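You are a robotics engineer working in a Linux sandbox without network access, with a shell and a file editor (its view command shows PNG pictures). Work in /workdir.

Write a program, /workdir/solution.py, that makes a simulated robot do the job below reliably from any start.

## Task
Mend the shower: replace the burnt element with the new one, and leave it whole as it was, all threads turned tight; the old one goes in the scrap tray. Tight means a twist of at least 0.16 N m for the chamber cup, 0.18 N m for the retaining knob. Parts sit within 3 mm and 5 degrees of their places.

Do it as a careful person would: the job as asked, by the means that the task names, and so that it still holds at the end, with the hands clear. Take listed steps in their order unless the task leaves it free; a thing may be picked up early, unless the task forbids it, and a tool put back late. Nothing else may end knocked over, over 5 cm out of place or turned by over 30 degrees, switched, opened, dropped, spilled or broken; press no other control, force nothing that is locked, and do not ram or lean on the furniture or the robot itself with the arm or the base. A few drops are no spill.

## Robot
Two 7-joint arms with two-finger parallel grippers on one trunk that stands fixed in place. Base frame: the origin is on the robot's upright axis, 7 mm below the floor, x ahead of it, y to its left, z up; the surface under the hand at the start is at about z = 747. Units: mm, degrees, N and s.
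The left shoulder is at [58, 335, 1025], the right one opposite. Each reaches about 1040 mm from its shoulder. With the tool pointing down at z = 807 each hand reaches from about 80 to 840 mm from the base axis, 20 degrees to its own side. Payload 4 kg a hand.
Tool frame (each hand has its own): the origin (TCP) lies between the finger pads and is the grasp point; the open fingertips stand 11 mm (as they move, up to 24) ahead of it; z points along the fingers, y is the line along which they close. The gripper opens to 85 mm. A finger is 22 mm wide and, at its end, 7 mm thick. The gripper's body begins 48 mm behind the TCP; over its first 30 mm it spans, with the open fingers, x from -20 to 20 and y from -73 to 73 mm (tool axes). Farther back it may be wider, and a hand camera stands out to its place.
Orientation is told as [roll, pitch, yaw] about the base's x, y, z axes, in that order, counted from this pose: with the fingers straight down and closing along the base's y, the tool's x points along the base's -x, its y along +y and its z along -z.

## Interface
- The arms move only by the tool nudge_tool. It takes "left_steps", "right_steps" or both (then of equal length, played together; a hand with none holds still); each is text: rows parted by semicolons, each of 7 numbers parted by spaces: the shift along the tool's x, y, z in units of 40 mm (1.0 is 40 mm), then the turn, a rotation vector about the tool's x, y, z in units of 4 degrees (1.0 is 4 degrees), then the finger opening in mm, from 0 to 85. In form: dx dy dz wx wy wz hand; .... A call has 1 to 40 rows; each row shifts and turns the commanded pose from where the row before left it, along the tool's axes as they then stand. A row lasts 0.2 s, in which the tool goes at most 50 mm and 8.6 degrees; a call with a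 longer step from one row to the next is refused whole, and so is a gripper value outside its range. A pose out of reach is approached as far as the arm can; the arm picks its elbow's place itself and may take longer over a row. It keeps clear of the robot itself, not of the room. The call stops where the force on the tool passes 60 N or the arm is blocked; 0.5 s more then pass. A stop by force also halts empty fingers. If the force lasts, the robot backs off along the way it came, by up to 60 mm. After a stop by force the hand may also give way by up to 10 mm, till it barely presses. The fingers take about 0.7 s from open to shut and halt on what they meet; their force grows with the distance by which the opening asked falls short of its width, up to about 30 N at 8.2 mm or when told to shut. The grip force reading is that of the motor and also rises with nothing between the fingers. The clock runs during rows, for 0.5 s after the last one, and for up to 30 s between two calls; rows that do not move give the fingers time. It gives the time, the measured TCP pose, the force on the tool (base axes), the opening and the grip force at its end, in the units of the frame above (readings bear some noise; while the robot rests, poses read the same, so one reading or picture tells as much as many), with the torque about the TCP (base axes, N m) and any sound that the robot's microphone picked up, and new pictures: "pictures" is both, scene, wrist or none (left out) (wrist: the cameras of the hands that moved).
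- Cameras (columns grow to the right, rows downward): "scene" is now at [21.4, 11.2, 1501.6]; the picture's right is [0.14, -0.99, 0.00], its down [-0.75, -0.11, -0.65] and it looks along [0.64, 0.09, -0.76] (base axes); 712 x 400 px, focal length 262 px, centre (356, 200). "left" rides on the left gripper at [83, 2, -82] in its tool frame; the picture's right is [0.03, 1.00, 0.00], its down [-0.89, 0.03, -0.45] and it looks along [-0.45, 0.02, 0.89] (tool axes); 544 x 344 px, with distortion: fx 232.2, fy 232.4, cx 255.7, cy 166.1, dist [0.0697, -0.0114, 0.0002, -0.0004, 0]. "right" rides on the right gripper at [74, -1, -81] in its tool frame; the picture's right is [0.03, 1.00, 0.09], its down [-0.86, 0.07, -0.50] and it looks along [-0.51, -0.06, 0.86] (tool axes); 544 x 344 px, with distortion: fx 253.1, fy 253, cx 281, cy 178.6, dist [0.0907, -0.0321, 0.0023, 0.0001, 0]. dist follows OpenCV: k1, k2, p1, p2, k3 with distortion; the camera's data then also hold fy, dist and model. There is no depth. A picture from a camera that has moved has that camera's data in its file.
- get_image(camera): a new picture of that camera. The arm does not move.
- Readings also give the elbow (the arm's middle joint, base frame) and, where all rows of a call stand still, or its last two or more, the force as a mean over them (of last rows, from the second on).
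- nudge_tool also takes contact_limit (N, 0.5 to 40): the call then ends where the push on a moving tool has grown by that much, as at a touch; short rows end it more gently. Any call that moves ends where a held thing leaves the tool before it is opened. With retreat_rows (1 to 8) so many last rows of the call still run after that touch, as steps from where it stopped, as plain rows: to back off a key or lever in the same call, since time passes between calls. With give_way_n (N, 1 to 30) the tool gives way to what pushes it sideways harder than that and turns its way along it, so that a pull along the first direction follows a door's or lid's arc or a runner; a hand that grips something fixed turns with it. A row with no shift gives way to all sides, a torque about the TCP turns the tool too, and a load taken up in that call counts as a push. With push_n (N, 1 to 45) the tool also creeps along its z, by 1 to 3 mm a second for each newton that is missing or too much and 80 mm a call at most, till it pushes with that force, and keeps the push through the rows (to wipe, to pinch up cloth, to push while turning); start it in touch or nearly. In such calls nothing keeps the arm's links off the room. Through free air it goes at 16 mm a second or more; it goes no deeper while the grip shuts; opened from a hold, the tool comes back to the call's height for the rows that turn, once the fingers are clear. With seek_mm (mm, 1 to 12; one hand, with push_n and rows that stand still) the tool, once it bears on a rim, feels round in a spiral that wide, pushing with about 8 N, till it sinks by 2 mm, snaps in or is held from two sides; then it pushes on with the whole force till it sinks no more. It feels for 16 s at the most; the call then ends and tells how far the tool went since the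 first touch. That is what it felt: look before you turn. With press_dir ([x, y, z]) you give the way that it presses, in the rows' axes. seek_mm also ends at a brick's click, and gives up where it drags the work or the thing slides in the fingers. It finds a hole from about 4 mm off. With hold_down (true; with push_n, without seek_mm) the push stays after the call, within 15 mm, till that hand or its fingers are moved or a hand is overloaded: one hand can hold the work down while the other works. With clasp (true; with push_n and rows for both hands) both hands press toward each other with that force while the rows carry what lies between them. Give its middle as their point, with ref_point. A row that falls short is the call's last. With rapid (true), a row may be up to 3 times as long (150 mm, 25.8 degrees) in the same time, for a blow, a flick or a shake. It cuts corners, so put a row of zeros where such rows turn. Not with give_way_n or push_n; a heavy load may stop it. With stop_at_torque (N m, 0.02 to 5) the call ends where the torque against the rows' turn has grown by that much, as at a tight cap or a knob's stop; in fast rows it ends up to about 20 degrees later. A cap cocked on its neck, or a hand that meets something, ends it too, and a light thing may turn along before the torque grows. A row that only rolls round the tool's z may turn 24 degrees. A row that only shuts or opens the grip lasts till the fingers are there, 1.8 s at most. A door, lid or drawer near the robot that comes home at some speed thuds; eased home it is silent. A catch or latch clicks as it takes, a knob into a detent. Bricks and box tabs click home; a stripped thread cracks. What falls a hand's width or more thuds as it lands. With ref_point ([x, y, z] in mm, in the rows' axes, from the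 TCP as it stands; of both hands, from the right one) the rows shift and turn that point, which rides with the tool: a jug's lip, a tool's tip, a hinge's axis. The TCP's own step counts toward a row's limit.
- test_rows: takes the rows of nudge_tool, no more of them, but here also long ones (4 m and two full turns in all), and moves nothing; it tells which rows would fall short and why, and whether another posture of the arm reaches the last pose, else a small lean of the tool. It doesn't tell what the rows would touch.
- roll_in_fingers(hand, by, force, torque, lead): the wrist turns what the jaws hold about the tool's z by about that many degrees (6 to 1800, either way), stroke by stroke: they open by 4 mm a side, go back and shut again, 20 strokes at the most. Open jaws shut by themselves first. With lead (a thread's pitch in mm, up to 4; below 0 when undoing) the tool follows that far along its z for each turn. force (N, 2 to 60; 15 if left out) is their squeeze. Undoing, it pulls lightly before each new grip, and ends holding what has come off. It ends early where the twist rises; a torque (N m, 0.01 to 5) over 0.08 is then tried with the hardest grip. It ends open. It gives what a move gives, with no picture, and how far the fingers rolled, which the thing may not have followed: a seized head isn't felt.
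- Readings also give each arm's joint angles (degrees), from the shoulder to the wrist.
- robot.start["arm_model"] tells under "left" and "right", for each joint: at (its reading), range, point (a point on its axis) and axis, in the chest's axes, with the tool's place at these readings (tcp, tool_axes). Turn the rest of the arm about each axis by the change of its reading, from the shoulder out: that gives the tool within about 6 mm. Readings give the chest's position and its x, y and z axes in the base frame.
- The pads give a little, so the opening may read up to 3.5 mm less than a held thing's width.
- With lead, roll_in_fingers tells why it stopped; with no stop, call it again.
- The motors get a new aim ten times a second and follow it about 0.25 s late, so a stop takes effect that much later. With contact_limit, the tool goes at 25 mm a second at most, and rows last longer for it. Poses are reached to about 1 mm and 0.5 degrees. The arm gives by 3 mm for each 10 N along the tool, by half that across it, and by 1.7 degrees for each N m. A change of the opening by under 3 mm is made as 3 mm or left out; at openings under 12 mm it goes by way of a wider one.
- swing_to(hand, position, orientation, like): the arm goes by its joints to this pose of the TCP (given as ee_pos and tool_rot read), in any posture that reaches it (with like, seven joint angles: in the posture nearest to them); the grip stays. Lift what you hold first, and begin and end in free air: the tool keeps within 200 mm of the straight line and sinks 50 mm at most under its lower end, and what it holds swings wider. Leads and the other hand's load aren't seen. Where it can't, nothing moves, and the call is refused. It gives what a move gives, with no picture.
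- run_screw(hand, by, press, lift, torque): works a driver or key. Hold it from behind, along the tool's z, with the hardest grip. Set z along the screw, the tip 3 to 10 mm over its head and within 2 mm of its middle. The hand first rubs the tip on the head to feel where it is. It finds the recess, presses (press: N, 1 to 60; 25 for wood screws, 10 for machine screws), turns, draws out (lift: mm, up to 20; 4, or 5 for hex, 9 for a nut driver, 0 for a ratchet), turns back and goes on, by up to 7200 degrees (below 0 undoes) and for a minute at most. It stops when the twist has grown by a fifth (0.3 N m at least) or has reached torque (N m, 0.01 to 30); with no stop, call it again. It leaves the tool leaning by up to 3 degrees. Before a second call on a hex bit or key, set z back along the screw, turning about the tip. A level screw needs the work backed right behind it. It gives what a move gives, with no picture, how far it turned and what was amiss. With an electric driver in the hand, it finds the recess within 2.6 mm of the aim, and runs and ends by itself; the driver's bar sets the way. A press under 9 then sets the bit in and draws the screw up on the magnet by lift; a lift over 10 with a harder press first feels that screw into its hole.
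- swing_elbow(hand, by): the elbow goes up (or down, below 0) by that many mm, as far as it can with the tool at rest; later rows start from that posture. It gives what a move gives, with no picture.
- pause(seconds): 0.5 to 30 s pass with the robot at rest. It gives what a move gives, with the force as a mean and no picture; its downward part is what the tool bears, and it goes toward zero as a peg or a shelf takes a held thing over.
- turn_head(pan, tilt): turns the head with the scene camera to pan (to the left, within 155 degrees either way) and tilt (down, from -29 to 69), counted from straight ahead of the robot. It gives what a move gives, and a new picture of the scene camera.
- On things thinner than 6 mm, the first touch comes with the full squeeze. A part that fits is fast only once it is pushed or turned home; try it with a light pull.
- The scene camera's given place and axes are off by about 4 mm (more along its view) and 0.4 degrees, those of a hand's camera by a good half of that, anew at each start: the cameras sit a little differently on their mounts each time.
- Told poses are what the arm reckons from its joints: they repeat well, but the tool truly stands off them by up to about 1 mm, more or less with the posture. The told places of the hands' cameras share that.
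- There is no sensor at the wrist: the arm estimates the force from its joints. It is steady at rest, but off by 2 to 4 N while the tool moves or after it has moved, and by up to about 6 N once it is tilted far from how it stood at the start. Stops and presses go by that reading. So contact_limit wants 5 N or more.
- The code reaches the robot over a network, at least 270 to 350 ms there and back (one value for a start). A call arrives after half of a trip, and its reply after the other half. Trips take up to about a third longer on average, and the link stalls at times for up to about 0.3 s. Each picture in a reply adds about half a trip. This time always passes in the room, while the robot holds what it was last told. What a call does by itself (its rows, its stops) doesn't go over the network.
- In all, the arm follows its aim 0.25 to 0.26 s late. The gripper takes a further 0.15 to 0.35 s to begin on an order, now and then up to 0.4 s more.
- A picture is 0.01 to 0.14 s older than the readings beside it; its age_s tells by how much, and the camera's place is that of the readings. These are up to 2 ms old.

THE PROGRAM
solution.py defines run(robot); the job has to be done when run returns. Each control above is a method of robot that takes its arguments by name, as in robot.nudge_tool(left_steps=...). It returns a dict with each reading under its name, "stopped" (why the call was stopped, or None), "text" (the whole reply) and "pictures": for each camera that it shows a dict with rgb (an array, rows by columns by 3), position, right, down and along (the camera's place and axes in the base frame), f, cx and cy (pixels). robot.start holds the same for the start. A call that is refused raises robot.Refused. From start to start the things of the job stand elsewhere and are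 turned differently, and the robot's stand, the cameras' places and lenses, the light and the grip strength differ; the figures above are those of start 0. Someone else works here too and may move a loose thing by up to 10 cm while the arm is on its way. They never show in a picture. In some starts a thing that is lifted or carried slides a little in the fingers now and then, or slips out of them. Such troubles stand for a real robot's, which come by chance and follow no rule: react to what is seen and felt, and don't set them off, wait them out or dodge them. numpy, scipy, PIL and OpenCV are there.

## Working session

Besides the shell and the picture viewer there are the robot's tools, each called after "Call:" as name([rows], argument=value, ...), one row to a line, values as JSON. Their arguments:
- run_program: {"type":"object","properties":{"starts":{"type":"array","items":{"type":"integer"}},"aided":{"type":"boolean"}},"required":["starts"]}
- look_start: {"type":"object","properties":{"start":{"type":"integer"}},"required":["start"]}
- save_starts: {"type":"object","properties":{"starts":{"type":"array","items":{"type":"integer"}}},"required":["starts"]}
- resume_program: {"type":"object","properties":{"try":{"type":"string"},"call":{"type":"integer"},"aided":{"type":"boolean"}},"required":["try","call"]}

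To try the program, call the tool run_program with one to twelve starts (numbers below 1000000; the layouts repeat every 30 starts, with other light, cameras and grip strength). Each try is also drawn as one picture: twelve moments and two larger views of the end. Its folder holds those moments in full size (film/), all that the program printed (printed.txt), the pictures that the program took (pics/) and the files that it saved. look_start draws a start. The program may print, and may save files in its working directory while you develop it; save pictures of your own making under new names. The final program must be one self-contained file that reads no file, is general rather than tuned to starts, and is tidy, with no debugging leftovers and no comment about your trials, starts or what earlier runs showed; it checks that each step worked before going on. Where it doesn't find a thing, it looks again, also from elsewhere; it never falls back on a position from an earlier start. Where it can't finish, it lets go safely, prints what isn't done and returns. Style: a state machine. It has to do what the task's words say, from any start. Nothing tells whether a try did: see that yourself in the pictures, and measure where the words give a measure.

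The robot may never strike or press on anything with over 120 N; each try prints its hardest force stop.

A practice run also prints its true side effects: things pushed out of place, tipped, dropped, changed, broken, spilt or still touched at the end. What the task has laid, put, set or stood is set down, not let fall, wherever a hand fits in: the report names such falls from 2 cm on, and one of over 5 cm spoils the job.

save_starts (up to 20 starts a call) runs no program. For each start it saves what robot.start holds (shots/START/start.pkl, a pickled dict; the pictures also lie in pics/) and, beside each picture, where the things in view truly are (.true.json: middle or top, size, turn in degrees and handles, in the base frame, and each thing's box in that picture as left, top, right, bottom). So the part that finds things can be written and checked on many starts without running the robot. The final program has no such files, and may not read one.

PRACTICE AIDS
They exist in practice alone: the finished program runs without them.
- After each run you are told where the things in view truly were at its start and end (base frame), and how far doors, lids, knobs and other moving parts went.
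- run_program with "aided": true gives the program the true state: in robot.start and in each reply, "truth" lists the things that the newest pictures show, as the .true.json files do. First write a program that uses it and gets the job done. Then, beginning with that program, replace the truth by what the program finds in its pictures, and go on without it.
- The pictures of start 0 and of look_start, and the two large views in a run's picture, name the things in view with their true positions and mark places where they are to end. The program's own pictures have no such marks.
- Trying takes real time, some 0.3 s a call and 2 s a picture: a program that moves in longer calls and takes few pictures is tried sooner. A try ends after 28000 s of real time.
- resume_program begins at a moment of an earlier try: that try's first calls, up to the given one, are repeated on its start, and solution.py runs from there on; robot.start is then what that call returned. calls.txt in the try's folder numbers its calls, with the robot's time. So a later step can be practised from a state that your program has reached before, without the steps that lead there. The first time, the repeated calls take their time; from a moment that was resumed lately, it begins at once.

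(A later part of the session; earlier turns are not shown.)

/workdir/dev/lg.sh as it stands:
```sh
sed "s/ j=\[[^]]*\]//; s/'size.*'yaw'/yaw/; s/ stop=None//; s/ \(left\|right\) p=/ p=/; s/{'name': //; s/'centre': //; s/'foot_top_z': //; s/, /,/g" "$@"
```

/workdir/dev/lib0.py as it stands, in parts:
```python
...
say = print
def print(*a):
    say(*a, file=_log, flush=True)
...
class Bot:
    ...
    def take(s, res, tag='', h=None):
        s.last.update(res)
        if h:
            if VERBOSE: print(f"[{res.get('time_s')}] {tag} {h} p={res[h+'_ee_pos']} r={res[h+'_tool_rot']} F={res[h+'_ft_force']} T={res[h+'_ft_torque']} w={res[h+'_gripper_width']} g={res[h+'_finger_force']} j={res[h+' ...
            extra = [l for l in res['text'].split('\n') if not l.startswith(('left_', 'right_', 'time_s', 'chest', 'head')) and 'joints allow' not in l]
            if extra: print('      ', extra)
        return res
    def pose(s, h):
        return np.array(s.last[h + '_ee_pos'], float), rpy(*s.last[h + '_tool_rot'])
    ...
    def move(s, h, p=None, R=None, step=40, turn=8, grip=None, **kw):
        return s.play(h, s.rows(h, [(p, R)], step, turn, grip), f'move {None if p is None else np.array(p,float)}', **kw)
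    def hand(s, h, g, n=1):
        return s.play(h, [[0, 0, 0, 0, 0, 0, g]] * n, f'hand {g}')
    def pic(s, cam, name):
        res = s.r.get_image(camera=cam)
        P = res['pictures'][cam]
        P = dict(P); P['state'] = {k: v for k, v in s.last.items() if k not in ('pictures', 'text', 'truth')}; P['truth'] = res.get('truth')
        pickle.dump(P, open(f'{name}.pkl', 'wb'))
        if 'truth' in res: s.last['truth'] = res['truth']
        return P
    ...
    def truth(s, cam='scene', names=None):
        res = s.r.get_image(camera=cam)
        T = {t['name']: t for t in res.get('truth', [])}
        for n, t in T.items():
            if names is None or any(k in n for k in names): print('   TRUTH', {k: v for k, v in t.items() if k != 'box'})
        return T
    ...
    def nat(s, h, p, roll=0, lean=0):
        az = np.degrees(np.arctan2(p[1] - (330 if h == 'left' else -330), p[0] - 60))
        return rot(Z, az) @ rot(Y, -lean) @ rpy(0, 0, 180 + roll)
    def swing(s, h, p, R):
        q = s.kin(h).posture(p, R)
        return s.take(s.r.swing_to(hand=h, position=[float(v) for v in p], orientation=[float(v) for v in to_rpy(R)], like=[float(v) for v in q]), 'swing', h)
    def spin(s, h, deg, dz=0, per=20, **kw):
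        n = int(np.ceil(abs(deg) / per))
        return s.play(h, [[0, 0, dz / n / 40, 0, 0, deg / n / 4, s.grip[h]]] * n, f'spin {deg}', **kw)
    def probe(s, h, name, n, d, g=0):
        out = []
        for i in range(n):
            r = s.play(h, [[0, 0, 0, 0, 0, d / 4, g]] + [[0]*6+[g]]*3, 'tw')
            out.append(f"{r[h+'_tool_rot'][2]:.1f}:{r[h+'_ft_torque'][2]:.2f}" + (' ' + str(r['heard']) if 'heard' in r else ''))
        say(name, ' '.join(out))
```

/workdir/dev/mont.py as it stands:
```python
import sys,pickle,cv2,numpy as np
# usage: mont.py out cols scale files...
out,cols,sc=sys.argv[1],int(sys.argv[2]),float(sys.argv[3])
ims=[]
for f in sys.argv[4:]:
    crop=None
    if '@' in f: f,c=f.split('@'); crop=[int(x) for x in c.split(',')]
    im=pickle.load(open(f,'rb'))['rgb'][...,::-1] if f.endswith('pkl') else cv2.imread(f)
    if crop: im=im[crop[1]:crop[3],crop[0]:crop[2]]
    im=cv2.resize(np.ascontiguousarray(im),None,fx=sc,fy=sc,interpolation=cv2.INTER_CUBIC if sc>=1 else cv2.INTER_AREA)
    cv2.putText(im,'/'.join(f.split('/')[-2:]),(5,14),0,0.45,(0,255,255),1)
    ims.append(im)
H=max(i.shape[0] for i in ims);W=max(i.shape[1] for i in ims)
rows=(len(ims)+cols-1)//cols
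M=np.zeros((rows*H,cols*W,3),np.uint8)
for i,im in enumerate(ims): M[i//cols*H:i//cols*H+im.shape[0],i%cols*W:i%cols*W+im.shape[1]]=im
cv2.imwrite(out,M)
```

Call:
resume_program(try="012_start4", call=219, aided=true)

```text
start 4: the program ran to its end; ended at 637 s after 87 calls; force stops 0; side effects: shower cup is still touched; picture: runs/013_start4/film.png
truly, at the start (base frame, mm): spray plate middle [649.0, -61.0, 845.0], turned -94.0 degrees; new element middle [593.0, -166.0, 762.0], turned -102.0 degrees; retaining knob middle [649.0, -61.0, 878.0], turned -94.0 degrees; scrap tray top [775.0, 147.0, 753.0], turned 91.0 degrees; clamped shower body middle [669.0, -63.0, 787.0], turned -94.0 degrees
truly, at the end (base frame, mm): spray plate middle [429.0, -60.0, 756.0], turned -78.0 degrees; new element middle [590.0, -165.0, 762.0], turned -176.0 degrees; chamber cup middle [650.0, -61.0, 848.0], turned -122.0 degrees; retaining knob middle [451.0, -199.0, 751.0], turned -160.0 degrees; scrap tray top [775.0, 147.0, 753.0], turned 91.0 degrees; clamped shower body middle [670.0, -63.0, 787.0], turned -95.0 degrees; shower work board middle [796.0, -69.0, 743.0], turned -92.0 degrees; scrap tray middle [775.0, 147.0, 760.0], turned 91.0 degrees; shower leaflet middle [954.0, -74.0, 872.0], turned -92.0 degrees
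free -156.3:-0.06 -157.3:0.02 -158.3:-0.10 -159.3:0.00 -160.3:0.09 -161.3:0.14 -162.3:0.11 -163.3:0.09 -164.3:-0.06 -165.3:0.02 -166.3:-0.02 -167.3:-0.10 -168.3:-0.07 -169.3:-0.05 -170.3:0.09 -171.3:-0.06 -172.3:0.02 -173.3:0.03 -174.3:0.03 -175.3:-0.06
free -156.3:-0.07 -157.3:0.12 -158.6:0.03 -159.4:0.07 -160.5:0.03 -161.4:0.08 -162.5:0.01 -163.4:-0.02 -164.5:0.02 -165.4:0.05 -166.3:0.15 -167.3:0.11 -168.3:0.11 -169.3:0.05 -170.3:0.03 -171.3:0.07 -172.3:-0.04 -173.3:0.01 -174.3:-0.03 -175.3:0.07
cup -69.0:0.21 -72.7:0.28 -76.3:0.32 -79.7:0.99 -84.1:0.88
cup -88.2:0.91 -92.4:0.71 -96.7:0.53 -100.9:0.44 -105.1:0.14
cup -107.7:1.07 -111.9:0.88 -116.0:0.93 -120.1:0.65 -124.5:0.63
cup -128.8:0.44 -133.1:0.23 -136.3:0.63 -139.9:0.89 -143.9:0.81
cup -148.0:0.92 -152.3:0.73 -156.5:0.70 -160.7:0.47 -164.9:0.36
cup -167.7:0.98 -171.6:0.86 -176.0:0.76 179.7:0.68 175.5:0.66
```

```bash
cd /workdir && R=$(ls -d runs/* | tail -1); echo $R; dev/lg.sh $R/log.txt | grep -v "\] tw " | tail -n +4| sed 's/ g=[^ ]*//' | cut -c1-290
```

```text
runs/013_start4
[575.0] roll p=[648.4,-60.6,857.4] r=[-0.3,0.8,121.4] F=[1.7,1.3,-1.6] T=[-0.2,0.09,-0.15] w=72.9 stop=the twist at the wrist rose to the torque asked for
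       ['fingers rolled: 642.0','strokes: 6','stopped: the twist at the wrist rose to the torque asked for']
   TRUTH 'chamber cup',[650.0,-61.0,848.0],yaw: -115.0,'tilt': 0,[810.0,887.0]}
   TRUTH 'clamped shower body',[670.0,-63.0,787.0],yaw: -94.0,'tilt': 0,[749.0,825.0]}
[578.4] move None p=[648.7,-61.0,857.8] r=[0.1,-0.3,-155.3] F=[2.6,1.8,-2.0] T=[-0.33,0.34,0.01] w=65.5
[580.9] spin -100 p=[648.5,-60.8,857.2] r=[0.1,0.1,-55.4] F=[0.9,2.3,-0.4] T=[-0.34,0.12,-0.18] w=65.5
[581.9] move [649.6 -61.  858. ] p=[649.4,-60.5,858.2] r=[0.0,0.1,-55.7] F=[0.7,1.6,-1.8] T=[-0.35,0.04,-0.08] w=65.5
[582.9] spin 10 p=[649.3,-61.0,857.4] r=[-0.1,0.0,-65.6] F=[1.0,1.3,-2.4] T=[-0.17,0.07,0.14] w=65.5
[584.8] hand 0 p=[649.0,-61.5,858.4] r=[-0.2,0.0,-65.5] F=[-2.1,-0.9,-1.7] T=[-0.2,0.07,0.09] w=48.1
   TRUTH 'chamber cup',[650.0,-61.0,848.0],yaw: -115.0,'tilt': 0,[810.0,887.0]}
   TRUTH 'clamped shower body',[670.0,-63.0,787.0],yaw: -94.0,'tilt': 0,[749.0,825.0]}
   TRUTH 'chamber cup',[650.0,-61.0,848.0],yaw: -122.0,'tilt': 0,[810.0,887.0]}
   TRUTH 'clamped shower body',[670.0,-63.0,787.0],yaw: -94.0,'tilt': 0,[749.0,825.0]}
   TRUTH 'chamber cup',[650.0,-61.0,848.0],yaw: -122.0,'tilt': 0,[810.0,887.0]}
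   TRUTH 'clamped shower body',[670.0,-63.0,787.0],yaw: -94.0,'tilt': 0,[749.0,825.0]}
   TRUTH 'chamber cup',[650.0,-61.0,848.0],yaw: -122.0,'tilt': 0,[810.0,887.0]}
   TRUTH 'clamped shower body',[670.0,-63.0,787.0],yaw: -94.0,'tilt': 0,[749.0,825.0]}
   TRUTH 'chamber cup',[650.0,-61.0,848.0],yaw: -122.0,'tilt': 0,[810.0,887.0]}
   TRUTH 'clamped shower body',[670.0,-63.0,787.0],yaw: -94.0,'tilt': 0,[749.0,825.0]}
   TRUTH 'chamber cup',[650.0,-61.0,848.0],yaw: -122.0,'tilt': 0,[810.0,887.0]}
   TRUTH 'clamped shower body',[670.0,-63.0,787.0],yaw: -95.0,'tilt': 0,[749.0,825.0]}
   TRUTH 'chamber cup',[650.0,-61.0,848.0],yaw: -122.0,'tilt': 0,[810.0,887.0]}
   TRUTH 'clamped shower body',[670.0,-63.0,787.0],yaw: -95.0,'tilt': 0,[749.0,825.0]}
```

```bash
cd /workdir && grep roll runs/013_start4/calls.txt; cat > dev/e11.py <<'E'

def run(robot):
    b = Bot(robot)
    h = 'right'; x, y = 649.3, -61.0; p = np.array([x, y, 900.]); mat = 749; table = 738
    def tr(*n): return b.truth('scene', n)
    def fetch(q, z, roll=0):
        b.move(h, [x, y, 930], b.nat(h, p), grip=80)
        q = np.array([*q, 935.]); b.move(h, q, b.nat(h, q, 90), grip=80)
        b.move(h, [q[0], q[1], z+15]); b.move(h, [q[0], q[1], z]); b.hand(h, 0); b.hand(h, 80); b.spin(h, 90); b.move(h, [q[0], q[1], z]); b.hand(h, 0); b.move(h, q)
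        b.move(h, [x, y, 935], b.nat(h, p))
    fetch([429, -60], 776)
    b.move(h, [x, y, 910], step=10)
    b.move(h, [x, y, 855], step=2, contact_limit=6); tr('plate')
    b.hand(h, 80)
    fetch([451, -199], 761)
    b.spin(h, -150)
    b.move(h, [x, y, 915], b.nat(h, p, 150), step=10)
    b.move(h, [x, y, 880], step=2, contact_limit=6); tr('knob')
    z = b.pose(h)[0][2]
    for i in range(9):
        r = b.spin(h, 300, 2.0, per=12, stop_at_torque=0.35); T = tr('knob', 'plate')
        if r['stopped']: break
        z = T['retaining knob']['foot_top_z'][1] - 3
        b.hand(h, 45); b.spin(h, -300); b.move(h, [x, y, z]); b.hand(h, 28)
    b.hand(h, 45); b.move(h, None, b.nat(h, p, 0));  b.spin(h, -100); b.move(h, [x, y, 889]); b.spin(h, 10); b.hand(h, 0)
    for i in range(5):
        b.probe(h, 'knob', 5, 4); tr('knob', 'plate')
E
cat dev/lib0.py dev/kin.py dev/e11.py > solution.py
```

```text
263 575.0 s roll_in_fingers
```

Call:
resume_program(try="013_start4", call=263, aided=true)

```text
start 4: the program ran to its end; ended at 810 s after 110 calls; force stops 0; side effects: shower knob is still touched; picture: runs/014_start4/film.png
truly, at the start (base frame, mm): spray plate middle [649.0, -61.0, 845.0], turned -94.0 degrees; new element middle [593.0, -166.0, 762.0], turned -102.0 degrees; retaining knob middle [649.0, -61.0, 878.0], turned -94.0 degrees; scrap tray top [775.0, 147.0, 753.0], turned 91.0 degrees; clamped shower body middle [669.0, -63.0, 787.0], turned -94.0 degrees
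truly, at the end (base frame, mm): spray plate middle [650.0, -60.0, 845.0], turned -96.0 degrees; new element middle [590.0, -166.0, 762.0], turned -176.0 degrees; retaining knob middle [650.0, -61.0, 878.0], turned 6.0 degrees; scrap tray top [776.0, 147.0, 753.0], turned 91.0 degrees; clamped shower body middle [670.0, -62.0, 787.0], turned -95.0 degrees; shower work board middle [796.0, -69.0, 743.0], turned -92.0 degrees; scrap tray middle [776.0, 147.0, 760.0], turned 91.0 degrees; shower leaflet middle [954.0, -74.0, 872.0], turned -92.0 degrees
knob -68.7:0.47 -73.1:0.30 -77.2:0.26 -81.2:0.26 -85.0:0.25
knob -88.8:0.54 -92.8:0.54 -96.4:0.59 -100.2:0.78 -104.8:0.40
knob -108.9:0.68 -112.8:0.56 -116.6:0.49 -120.9:0.41 -125.2:0.20
knob -129.0:0.34 -132.9:0.28 -137.1:0.20 -140.9:0.37 -145.0:0.38
knob -148.8:0.42 -152.4:0.62 -156.3:0.77 -160.3:0.75 -164.7:0.51
```

```bash
cd /workdir && R=$(ls -d runs/* | tail -1); echo $R; dev/lg.sh $R/log.txt | grep "TRUTH\|stop=\|spin 300\|heard" | sed 's/stopped in row.*hand)//' | cut -c1-150
```

```text
runs/014_start4
[604.0] move [649.3 -61.  855. ] p=[649.3,-60.8,864.1] r=[0.0,0.1,-155.3] F=[2.8,2.1,-1.2] T=[-0.51,0.29,-0.14] w=55.2 g=31.9 stop=: the force on the 
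   TRUTH 'spray plate',[650.0,-61.0,845.0],yaw: -89.0,'tilt': 0,[825.0,865.0]}
[635.7] move [649.3 -61.  880. ] p=[649.2,-61.4,895.2] r=[-0.2,0.0,-5.2] F=[2.8,-0.7,-0.5] T=[-0.11,0.3,-0.01] w=31.3 g=31.5 stop=: the force on the t
   TRUTH 'retaining knob',[650.0,-61.0,885.0],yaw: -4.0,'tilt': 0,[872.0,899.0]}
[642.1] spin 300 p=[649.3,-60.8,894.2] r=[-0.3,0.0,54.5] F=[1.6,-0.4,1.9] T=[-0.28,0.46,0.01] w=31.3 g=31.5
   TRUTH 'spray plate',[650.0,-60.0,845.0],yaw: -89.0,'tilt': 0,[825.0,865.0]}
   TRUTH 'retaining knob',[650.0,-61.0,884.0],yaw: 56.0,'tilt': 0,[871.0,898.0]}
[658.5] spin 300 p=[648.7,-61.2,895.6] r=[0.0,0.1,54.2] F=[0.9,-1.3,1.8] T=[-0.23,0.29,0.06] w=30.9 g=17.0
   TRUTH 'spray plate',[650.0,-60.0,845.0],yaw: -89.0,'tilt': 0,[825.0,865.0]}
   TRUTH 'retaining knob',[650.0,-61.0,883.0],yaw: 116.0,'tilt': 0,[870.0,897.0]}
[675.8] spin 300 p=[649.4,-60.7,894.4] r=[0.0,0.1,54.4] F=[0.9,-0.8,-0.5] T=[-0.13,0.32,-0.06] w=30.9 g=17.5
   TRUTH 'spray plate',[650.0,-60.0,845.0],yaw: -90.0,'tilt': 0,[825.0,865.0]}
   TRUTH 'retaining knob',[650.0,-61.0,882.0],yaw: 175.0,'tilt': 0,[869.0,896.0]}
[692.0] spin 300 p=[648.8,-61.1,893.2] r=[-0.1,0.1,54.6] F=[1.7,-1.0,2.3] T=[-0.08,0.36,0.03] w=31.3 g=17.4
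   TRUTH 'spray plate',[650.0,-60.0,845.0],yaw: -90.0,'tilt': 0,[825.0,865.0]}
   TRUTH 'retaining knob',[650.0,-61.0,881.0],yaw: -125.0,'tilt': 0,[868.0,895.0]}
[708.9] spin 300 p=[649.1,-60.8,891.1] r=[0.0,0.0,54.3] F=[0.9,0.2,1.4] T=[-0.26,0.18,-0.01] w=30.9 g=17.0
   TRUTH 'spray plate',[650.0,-60.0,845.0],yaw: -90.0,'tilt': 0,[825.0,865.0]}
   TRUTH 'retaining knob',[650.0,-61.0,880.0],yaw: -64.0,'tilt': 0,[867.0,894.0]}
[726.7] spin 300 p=[649.2,-61.0,889.9] r=[0.0,0.1,54.5] F=[1.5,-0.4,-0.4] T=[-0.17,0.2,-0.1] w=30.9 g=17.6
   TRUTH 'spray plate',[650.0,-60.0,845.0],yaw: -90.0,'tilt': 0,[825.0,865.0]}
   TRUTH 'retaining knob',[650.0,-61.0,879.0],yaw: -5.0,'tilt': 0,[865.0,893.0]}
[743.0] spin 300 p=[649.4,-60.8,889.2] r=[0.2,-0.2,54.6] F=[1.0,4.0,2.7] T=[-0.47,0.27,-0.1] w=31.3 g=18.4
   TRUTH 'spray plate',[650.0,-60.0,845.0],yaw: -90.0,'tilt': 0,[825.0,865.0]}
   TRUTH 'retaining knob',[650.0,-61.0,878.0],yaw: 55.0,'tilt': 0,[864.0,892.0]}
[755.9] spin 300 p=[649.0,-61.1,888.4] r=[-0.3,0.1,-58.0] F=[1.4,1.9,-2.1] T=[-0.4,0.15,-0.18] w=30.9 g=18.6 stop=: the torque grew by the amount aske
   TRUTH 'spray plate',[650.0,-60.0,845.0],yaw: -96.0,'tilt': 0,[825.0,864.0]}
   TRUTH 'retaining knob',[650.0,-61.0,878.0],yaw: 21.0,'tilt': 0,[864.0,892.0]}
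   TRUTH 'spray plate',[650.0,-60.0,845.0],yaw: -96.0,'tilt': 0,[825.0,864.0]}
   TRUTH 'retaining knob',[650.0,-61.0,878.0],yaw: 19.0,'tilt': 0,[864.0,892.0]}
   TRUTH 'spray plate',[650.0,-60.0,845.0],yaw: -96.0,'tilt': 0,[825.0,864.0]}
   TRUTH 'retaining knob',[650.0,-61.0,878.0],yaw: 10.0,'tilt': 0,[864.0,892.0]}
   TRUTH 'spray plate',[650.0,-60.0,845.0],yaw: -96.0,'tilt': 0,[825.0,864.0]}
   TRUTH 'retaining knob',[650.0,-61.0,878.0],yaw: 10.0,'tilt': 0,[864.0,892.0]}
   TRUTH 'spray plate',[650.0,-60.0,845.0],yaw: -96.0,'tilt': 0,[825.0,864.0]}
   TRUTH 'retaining knob',[650.0,-61.0,878.0],yaw: 9.0,'tilt': 0,[864.0,892.0]}
   TRUTH 'spray plate',[650.0,-60.0,845.0],yaw: -96.0,'tilt': 0,[825.0,864.0]}
   TRUTH 'retaining knob',[650.0,-61.0,878.0],yaw: 6.0,'tilt': 0,[864.0,892.0]}
```

```bash
cd /workdir && cat > dev/e12.py <<'E'

def run(robot):
    b = Bot(robot)
    T = {t['name']: t for t in robot.start['truth']}
    k = T['retaining knob']; x, y, _ = k['centre']; top = k['foot_top_z'][1]
    def park(o):
        p = [420, 420 if o == 'left' else -420, 1030]
        b.swing(o, p, b.nat(o, p))
    def lean(h, p):
        r = np.hypot(p[0] - 60, p[1] - (330 if h == 'left' else -330))
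        for a in range(0, 60):
            if np.hypot(r - 309.5 * np.sin(np.radians(a)), p[2] + 309.5 * np.cos(np.radians(a)) - 1025) < 715: return a
    park('left'); park('right')
    b.take(robot.turn_head(pan=0, tilt=52))
    b.pic('scene', 's0')
    for h in ('left', 'right'):
        p = np.array([x, y, top + 95]); b.move(h, p, b.nat(h, p, 0, max(lean(h, p), 18))); b.pic(h, h + '0')
        p = np.array([x, y, top + 48]); b.move(h, p, b.nat(h, p, 0, lean(h, p))); b.pic(h, h + '1')
        b.spin(h, 120); b.pic(h, h + '2')
        b.spin(h, -240); b.pic(h, h + '3')
        R = b.nat(h, p, 0, lean(h, p))
        q = np.array([x, y, top]) - 24 * R[:, 2]
        b.move(h, q + [0, 0, 15], R, grip=0); b.hand(h, 0); b.pic(h, h + '4')
        r = b.move(h, q - [0, 0, 15], R, step=2, contact_limit=6)
        p, R = b.pose(h)
        say(h, 'touch', round(p[2] - top, 1), 'lean', round(np.degrees(np.arccos(-R[2, 2]))), end='; ')
        b.move(h, p + [0, 0, 30], grip=0)
        p = [420, 420 if h == 'left' else -420, 1030]
        b.move(h, p, b.nat(h, p), grip=85)
    h = 'right'
    p = np.array([x - 60, y - 190, 960]); b.move(h, p, b.nat(h, p, 0, 15)); b.pic(h, 'e0')
    e = np.array(T['new element']['centre'])
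    p = e + [0, 0, 110]; b.move(h, p, b.nat(h, p, 0, 8)); b.pic(h, 'e1')
    p = e + [0, 0, 95]; b.move(h, p, b.nat(h, p, -110, 0)); b.pic(h, 'e2')
E
cat dev/lib0.py dev/kin.py dev/e12.py > solution.py
```

```text
(no output)
```

Call:
run_program(starts=[31,33,34,36,37,39,48,52,56,58], aided=true)

```text
start 31: the program ran to its end; ended at 88 s after 38 calls; force stops 0; side effects: none; picture: runs/015_start31/film.png
truly, at the start (base frame, mm): spray plate middle [681.0, -54.0, 852.0], turned -110.0 degrees; new element middle [642.0, -158.0, 760.0], turned -162.0 degrees; retaining knob middle [681.0, -54.0, 889.0], turned -110.0 degrees; scrap tray top [803.0, 196.0, 750.0], turned 70.0 degrees
truly, at the end (base frame, mm): spray plate middle [681.0, -54.0, 852.0], turned -110.0 degrees; new element middle [642.0, -158.0, 760.0], turned -162.0 degrees; retaining knob middle [681.0, -54.0, 889.0], turned -110.0 degrees; scrap tray top [803.0, 196.0, 750.0], turned 70.0 degrees; clamped shower body middle [702.0, -62.0, 788.0], turned -110.0 degrees; shower work board middle [839.0, -51.0, 740.0], turned -92.0 degrees; shower leaflet middle [1001.0, -58.0, 878.0], turned -92.0 degrees; scrap tray middle [803.0, 196.0, 757.0], turned 70.0 degrees
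left touch 25.5 lean 11; right touch 24.4 lean 1;

start 33: the program ran to its end; ended at 88 s after 38 calls; force stops 0; side effects: none; picture: runs/015_start33/film.png
truly, at the start (base frame, mm): spray plate middle [640.0, -7.0, 857.0], turned -96.0 degrees; new element middle [537.0, -261.0, 763.0], turned -122.0 degrees; retaining knob middle [640.0, -7.0, 893.0], turned -96.0 degrees; scrap tray top [755.0, 203.0, 757.0], turned 57.0 degrees; clamped shower body middle [662.0, -10.0, 794.0], turned -96.0 degrees
truly, at the end (base frame, mm): spray plate middle [640.0, -7.0, 857.0], turned -96.0 degrees; new element middle [537.0, -261.0, 763.0], turned -122.0 degrees; retaining knob middle [640.0, -7.0, 893.0], turned -96.0 degrees; scrap tray top [755.0, 203.0, 757.0], turned 57.0 degrees; clamped shower body middle [662.0, -10.0, 794.0], turned -96.0 degrees; shower work board middle [779.0, -24.0, 747.0], turned -88.0 degrees
left touch 23.3 lean 0; right touch 23.2 lean 0;

start 34: the program ran to its end; ended at 88 s after 38 calls; force stops 0; side effects: none; picture: runs/015_start34/film.png
truly, at the start (base frame, mm): spray plate middle [649.0, -62.0, 845.0], turned -94.0 degrees; new element middle [593.0, -166.0, 762.0], turned -102.0 degrees; retaining knob middle [649.0, -62.0, 878.0], turned -94.0 degrees; scrap tray top [775.0, 147.0, 753.0], turned 91.0 degrees; clamped shower body middle [669.0, -63.0, 787.0], turned -94.0 degrees
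truly, at the end (base frame, mm): spray plate middle [649.0, -62.0, 845.0], turned -94.0 degrees; new element middle [593.0, -166.0, 762.0], turned -102.0 degrees; retaining knob middle [649.0, -62.0, 878.0], turned -94.0 degrees; scrap tray top [775.0, 147.0, 753.0], turned 91.0 degrees; clamped shower body middle [669.0, -63.0, 787.0], turned -94.0 degrees; shower work board middle [795.0, -69.0, 743.0], turned -92.0 degrees; shower leaflet middle [954.0, -74.0, 872.0], turned -92.0 degrees; scrap tray middle [775.0, 147.0, 760.0], turned 91.0 degrees
left touch 24.2 lean 6; right touch 23.7 lean 0;

start 36: the program ran to its end; ended at 87 s after 38 calls; force stops 0; side effects: none; picture: runs/015_start36/film.png
truly, at the start (base frame, mm): spray plate middle [694.0, -49.0, 846.0], turned -67.0 degrees; new element middle [575.0, -214.0, 753.0], turned -170.0 degrees; retaining knob middle [694.0, -49.0, 879.0], turned -67.0 degrees; scrap tray top [765.0, 205.0, 756.0], turned 58.0 degrees
truly, at the end (base frame, mm): spray plate middle [694.0, -49.0, 846.0], turned -67.0 degrees; new element middle [575.0, -214.0, 753.0], turned -170.0 degrees; retaining knob middle [694.0, -49.0, 879.0], turned -67.0 degrees; scrap tray top [765.0, 205.0, 756.0], turned 58.0 degrees; clamped shower body middle [712.0, -41.0, 789.0], turned -67.0 degrees; shower work board middle [843.0, -22.0, 746.0], turned -83.0 degrees
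left touch 25.3 lean 11; right touch 24.9 lean 3;

start 37: the program ran to its end; ended at 88 s after 38 calls; force stops 0; side effects: none; picture: runs/015_start37/film.png
truly, at the start (base frame, mm): spray plate middle [666.0, -18.0, 853.0], turned -78.0 degrees; new element middle [525.0, -170.0, 757.0], turned 162.0 degrees; retaining knob middle [666.0, -18.0, 887.0], turned -78.0 degrees; scrap tray top [735.0, 222.0, 759.0], turned 180.0 degrees
truly, at the end (base frame, mm): spray plate middle [666.0, -18.0, 853.0], turned -78.0 degrees; new element middle [525.0, -170.0, 757.0], turned 162.0 degrees; retaining knob middle [666.0, -18.0, 887.0], turned -78.0 degrees; scrap tray top [735.0, 222.0, 759.0], turned 180.0 degrees; clamped shower body middle [687.0, -13.0, 794.0], turned -78.0 degrees; shower work board middle [787.0, -16.0, 749.0], turned -87.0 degrees; shower leaflet middle [944.0, -7.0, 879.0], turned -87.0 degrees
left touch 23.6 lean 5; right touch 24.3 lean 2;

start 39: the program ran to its end; ended at 88 s after 38 calls; force stops 0; side effects: none; picture: runs/015_start39/film.png
truly, at the start (base frame, mm): spray plate middle [636.0, -45.0, 839.0], turned -76.0 degrees; new element middle [484.0, -208.0, 744.0], turned 166.0 degrees; retaining knob middle [636.0, -45.0, 873.0], turned -76.0 degrees; scrap tray top [706.0, 186.0, 746.0], turned 85.0 degrees; scrap tray middle [706.0, 186.0, 753.0], turned 85.0 degrees
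truly, at the end (base frame, mm): spray plate middle [636.0, -45.0, 839.0], turned -76.0 degrees; new element middle [484.0, -208.0, 744.0], turned 166.0 degrees; retaining knob middle [636.0, -45.0, 873.0], turned -76.0 degrees; scrap tray top [706.0, 186.0, 746.0], turned 85.0 degrees; clamped shower body middle [656.0, -40.0, 781.0], turned -76.0 degrees; shower work board middle [770.0, -50.0, 737.0], turned -87.0 degrees
left touch 23.6 lean 2; right touch 23.5 lean 0;

start 48: the program ran to its end; ended at 90 s after 38 calls; force stops 0; side effects: none; picture: runs/015_start48/film.png
truly, at the start (base frame, mm): spray plate middle [618.0, -36.0, 855.0], turned -82.0 degrees; new element middle [470.0, -203.0, 762.0], turned 179.0 degrees; retaining knob middle [618.0, -36.0, 888.0], turned -82.0 degrees; scrap tray top [737.0, 215.0, 765.0], turned 103.0 degrees; clamped shower body middle [638.0, -33.0, 798.0], turned -82.0 degrees
truly, at the end (base frame, mm): spray plate middle [618.0, -36.0, 855.0], turned -82.0 degrees; new element middle [470.0, -203.0, 762.0], turned 179.0 degrees; retaining knob middle [618.0, -36.0, 888.0], turned -82.0 degrees; scrap tray top [737.0, 215.0, 765.0], turned 103.0 degrees; clamped shower body middle [638.0, -33.0, 798.0], turned -82.0 degrees; shower work board middle [760.0, -17.0, 755.0], turned -86.0 degrees
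left touch 23.7 lean 0; right touch 22.6 lean 0;

start 52: the program ran to its end; ended at 89 s after 38 calls; force stops 0; side effects: none; picture: runs/015_start52/film.png
truly, at the start (base frame, mm): spray plate middle [628.0, 106.0, 845.0], turned -83.0 degrees; new element middle [682.0, -57.0, 756.0], turned -137.0 degrees; retaining knob middle [628.0, 106.0, 880.0], turned -83.0 degrees; scrap tray top [724.0, 328.0, 746.0], turned -168.0 degrees; clamped shower body middle [650.0, 109.0, 783.0], turned -83.0 degrees
truly, at the end (base frame, mm): spray plate middle [628.0, 106.0, 845.0], turned -83.0 degrees; new element middle [682.0, -57.0, 756.0], turned -137.0 degrees; retaining knob middle [628.0, 106.0, 880.0], turned -83.0 degrees; scrap tray top [724.0, 328.0, 746.0], turned -168.0 degrees; clamped shower body middle [650.0, 109.0, 783.0], turned -83.0 degrees; shower work board middle [759.0, 128.0, 736.0], turned -88.0 degrees; shower leaflet middle [927.0, 135.0, 869.0], turned -88.0 degrees; scrap tray middle [724.0, 328.0, 753.0], turned -168.0 degrees
left touch 24.6 lean 0; right touch 25.9 lean 7;

start 56: the program ran to its end; ended at 87 s after 38 calls; force stops 0; side effects: none; picture: runs/015_start56/film.png
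truly, at the start (base frame, mm): spray plate middle [581.0, 13.0, 848.0], turned -101.0 degrees; new element middle [589.0, -103.0, 759.0], turned -101.0 degrees; retaining knob middle [581.0, 13.0, 883.0], turned -101.0 degrees; scrap tray top [711.0, 226.0, 749.0], turned -107.0 degrees
truly, at the end (base frame, mm): spray plate middle [581.0, 13.0, 848.0], turned -101.0 degrees; new element middle [589.0, -103.0, 759.0], turned -101.0 degrees; retaining knob middle [581.0, 13.0, 883.0], turned -101.0 degrees; scrap tray top [711.0, 226.0, 749.0], turned -107.0 degrees; clamped shower body middle [602.0, 8.0, 786.0], turned -101.0 degrees; shower work board middle [747.0, 7.0, 739.0], turned -92.0 degrees; shower leaflet middle [907.0, 2.0, 869.0], turned -92.0 degrees; scrap tray middle [711.0, 226.0, 755.0], turned -107.0 degrees
left touch 23.9 lean 0; right touch 24.4 lean 0;

start 58: the program ran to its end; ended at 84 s after 38 calls; force stops 0; side effects: the hand isn't clear of shower plate; picture: runs/015_start58/film.png
truly, at the start (base frame, mm): spray plate middle [596.0, -140.0, 845.0], turned -82.0 degrees; new element middle [650.0, -237.0, 757.0], turned -169.0 degrees; retaining knob middle [596.0, -140.0, 880.0], turned -82.0 degrees; scrap tray top [733.0, 95.0, 747.0], turned 120.0 degrees; clamped shower body middle [617.0, -137.0, 784.0], turned -82.0 degrees
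truly, at the end (base frame, mm): spray plate middle [596.0, -140.0, 845.0], turned -82.0 degrees; new element middle [650.0, -237.0, 757.0], turned -169.0 degrees; retaining knob middle [596.0, -140.0, 880.0], turned -82.0 degrees; scrap tray top [733.0, 95.0, 747.0], turned 120.0 degrees; clamped shower body middle [617.0, -137.0, 784.0], turned -82.0 degrees; shower work board middle [763.0, -126.0, 738.0], turned -90.0 degrees; shower leaflet middle [929.0, -124.0, 867.0], turned -90.0 degrees; scrap tray middle [733.0, 95.0, 754.0], turned 120.0 degrees
left touch 25.1 lean 7; right touch 24.4 lean 0;
```

```bash
cd /workdir && python3 dev/mont.py pics/m.png 4 0.9 $(for s in 31 33 34 36 37 39 48 58; do echo runs/015_start$s/e0.pkl runs/015_start$s/e1.pkl; done)
```

```text
(no output)
```

View /workdir/pics/m.png

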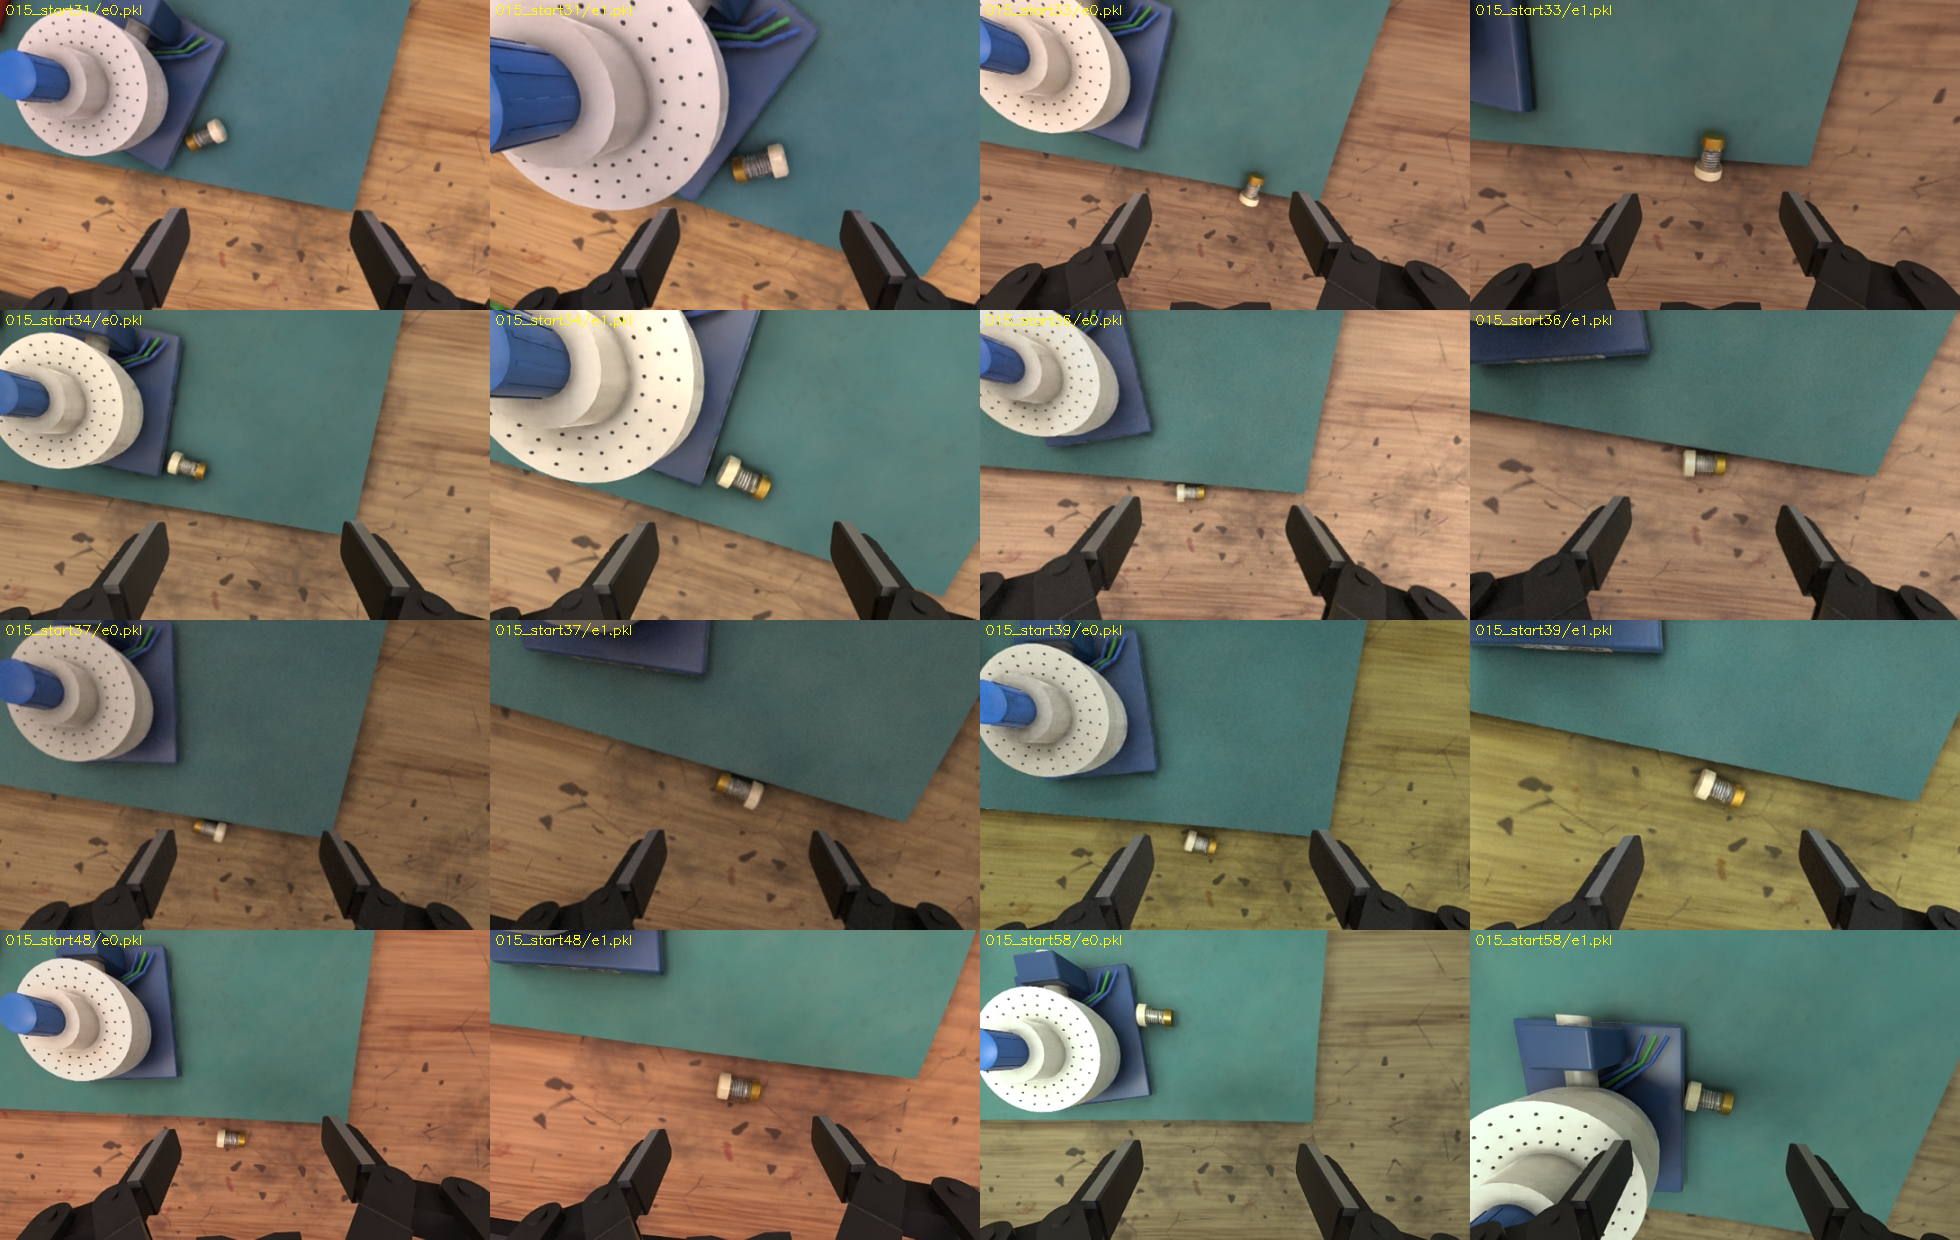

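```bash
cd /workdir && cat > /tmp/holes.py <<'E'
import pickle,cv2,numpy as np
from scipy.optimize import least_squares
np.set_printoptions(precision=2,suppress=True,linewidth=200)
def rays(P,uv):
    K=np.array([[P['f'],0,P['cx']],[0,P.get('fy',P['f']),P['cy']],[0,0,1]])
    n=cv2.undistortPoints(np.array(uv,float).reshape(-1,1,2),K,np.array(P.get('dist',np.zeros(5)))).reshape(-1,2)
    return np.c_[n,np.ones(len(n))]@np.array([P['right'],P['down'],P['along']])
def proj(P,X):
    K=np.array([[P['f'],0,P['cx']],[0,P.get('fy',P['f']),P['cy']],[0,0,1]])
    c=(X-P['position'])@np.array([P['right'],P['down'],P['along']]).T
    return cv2.projectPoints(c.reshape(-1,3),np.zeros(3),np.zeros(3),K,np.array(P.get('dist',np.zeros(5))))[0].reshape(X.shape[:-1]+(2,))
ims=[]
for s,n in((31,'left0'),(37,'right0'),(58,'right0')):
    P=pickle.load(open(f'runs/015_start{s}/{n}.pkl','rb'))
    T={t['name']:t for t in P['truth']}
    pl=T['spray plate']; sc=pl['size'][0]/124; z=pl['foot_top_z'][0]+16*sc
    g=np.arange(-130,130,0.4)*sc
    X,Y=np.meshgrid(g,g); W=np.stack([X+pl['centre'][0],-Y+pl['centre'][1],X*0+z],-1)
    uv=proj(P,W).astype(np.float32)
    im=cv2.remap(P['rgb'],uv[...,0],uv[...,1],cv2.INTER_CUBIC); ims.append(im)
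    gr=cv2.cvtColor(P['rgb'],cv2.COLOR_RGB2GRAY)
    bh=cv2.morphologyEx(gr,cv2.MORPH_BLACKHAT,np.ones((7,7),np.uint8))
    n_,lab,st,cen=cv2.connectedComponentsWithStats((bh>30).astype(np.uint8))
    cen=cen[(st[:,4]<30)&(st[:,4]>2)]
    r=rays(P,cen); Q=P['position']+r*((z-P['position'][2])/r[:,2])[:,None]
    d=(Q[:,:2]-pl['centre'][:2])/sc; d=d[(np.hypot(*d.T)<60)&(np.hypot(*d.T)>30)]
    best=min((least_squares(lambda x:np.min(np.abs(np.hypot(*(d-x[:2]).T)[:,None]-x[2:]),1),[a,b,36,45,54],loss='cauchy',f_scale=.3) for a in(-2,0,2) for b in (-2,0,2)),key=lambda r:r.cost)
    print(best.x,np.median(best.fun)); d-=best.x[:2]
    for R in best.x[2:]:
        e=d[np.abs(np.hypot(*d.T)-R)<1]; print(np.sort(np.degrees(np.arctan2(e[:,1],e[:,0]))).round())
cv2.imwrite('pics/m.png',np.hstack(ims)[...,::-1])
E
python3 /tmp/holes.py; python3 dev/mont.py pics/a.png 3 4 runs/003_start0/el3.pkl@200,60,360,180 runs/006_start0/u0.pkl@200,0,360,240 runs/006_start0/u5.pkl@200,110,360,230
```

```text
[ 0.92  1.55 35.79 44.84 53.72] 0.09844829257485088
[-155. -140. -125. -110.  -95.  -80.  -64.  -50.  -35.  -20.   -5.   11.   25.   40.   55.   71.   85.  100.]
[-170. -155. -140. -125. -110.  -95.  -80.  -65.  -50.  -35.  -20.   -5.   10.   25.   40.   55.   70.   85.  100.  115.  130.  145.  160.  175.]
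[-170. -155. -140. -125. -110.  -95.  -79.  -65.  -50.  -35.  -20.   -5.   10.   25.   40.   55.   70.   85.  100.  115.  130.  145.  160.  175.]
[ 0.   -0.62 36.15 45.06 54.16] 0.09204318977243986
[-93.  12.  42. 162.]
[-108.  -93.  -62.  -47.  -18.   57.  162.]
[-168.  -78.  -63.  -33.   12.   42.   57.  102.  162.]
[-1.5   3.48 36.15 45.07 54.12] 0.0929764772679249
[-112.  -97.  -82.  -67.  -52.  -37.  -23.   -8.    8.   23.   38.   53.   67.   83.   97.  113.  128.  142.  157.]
[-172. -158. -142. -127. -112.  -97.  -82.  -68.  -52.  -37.  -22.   -7.    8.   23.   38.   53.   68.   83.   97.  113.  127.  143.  157.  172.]
[-172. -157. -143. -127. -113.  -98.  -83.  -67.  -52.  -37.  -22.   -7.    8.   23.   38.   53.   68.   83.   98.  113.  128.  142.  158.  173.]
```

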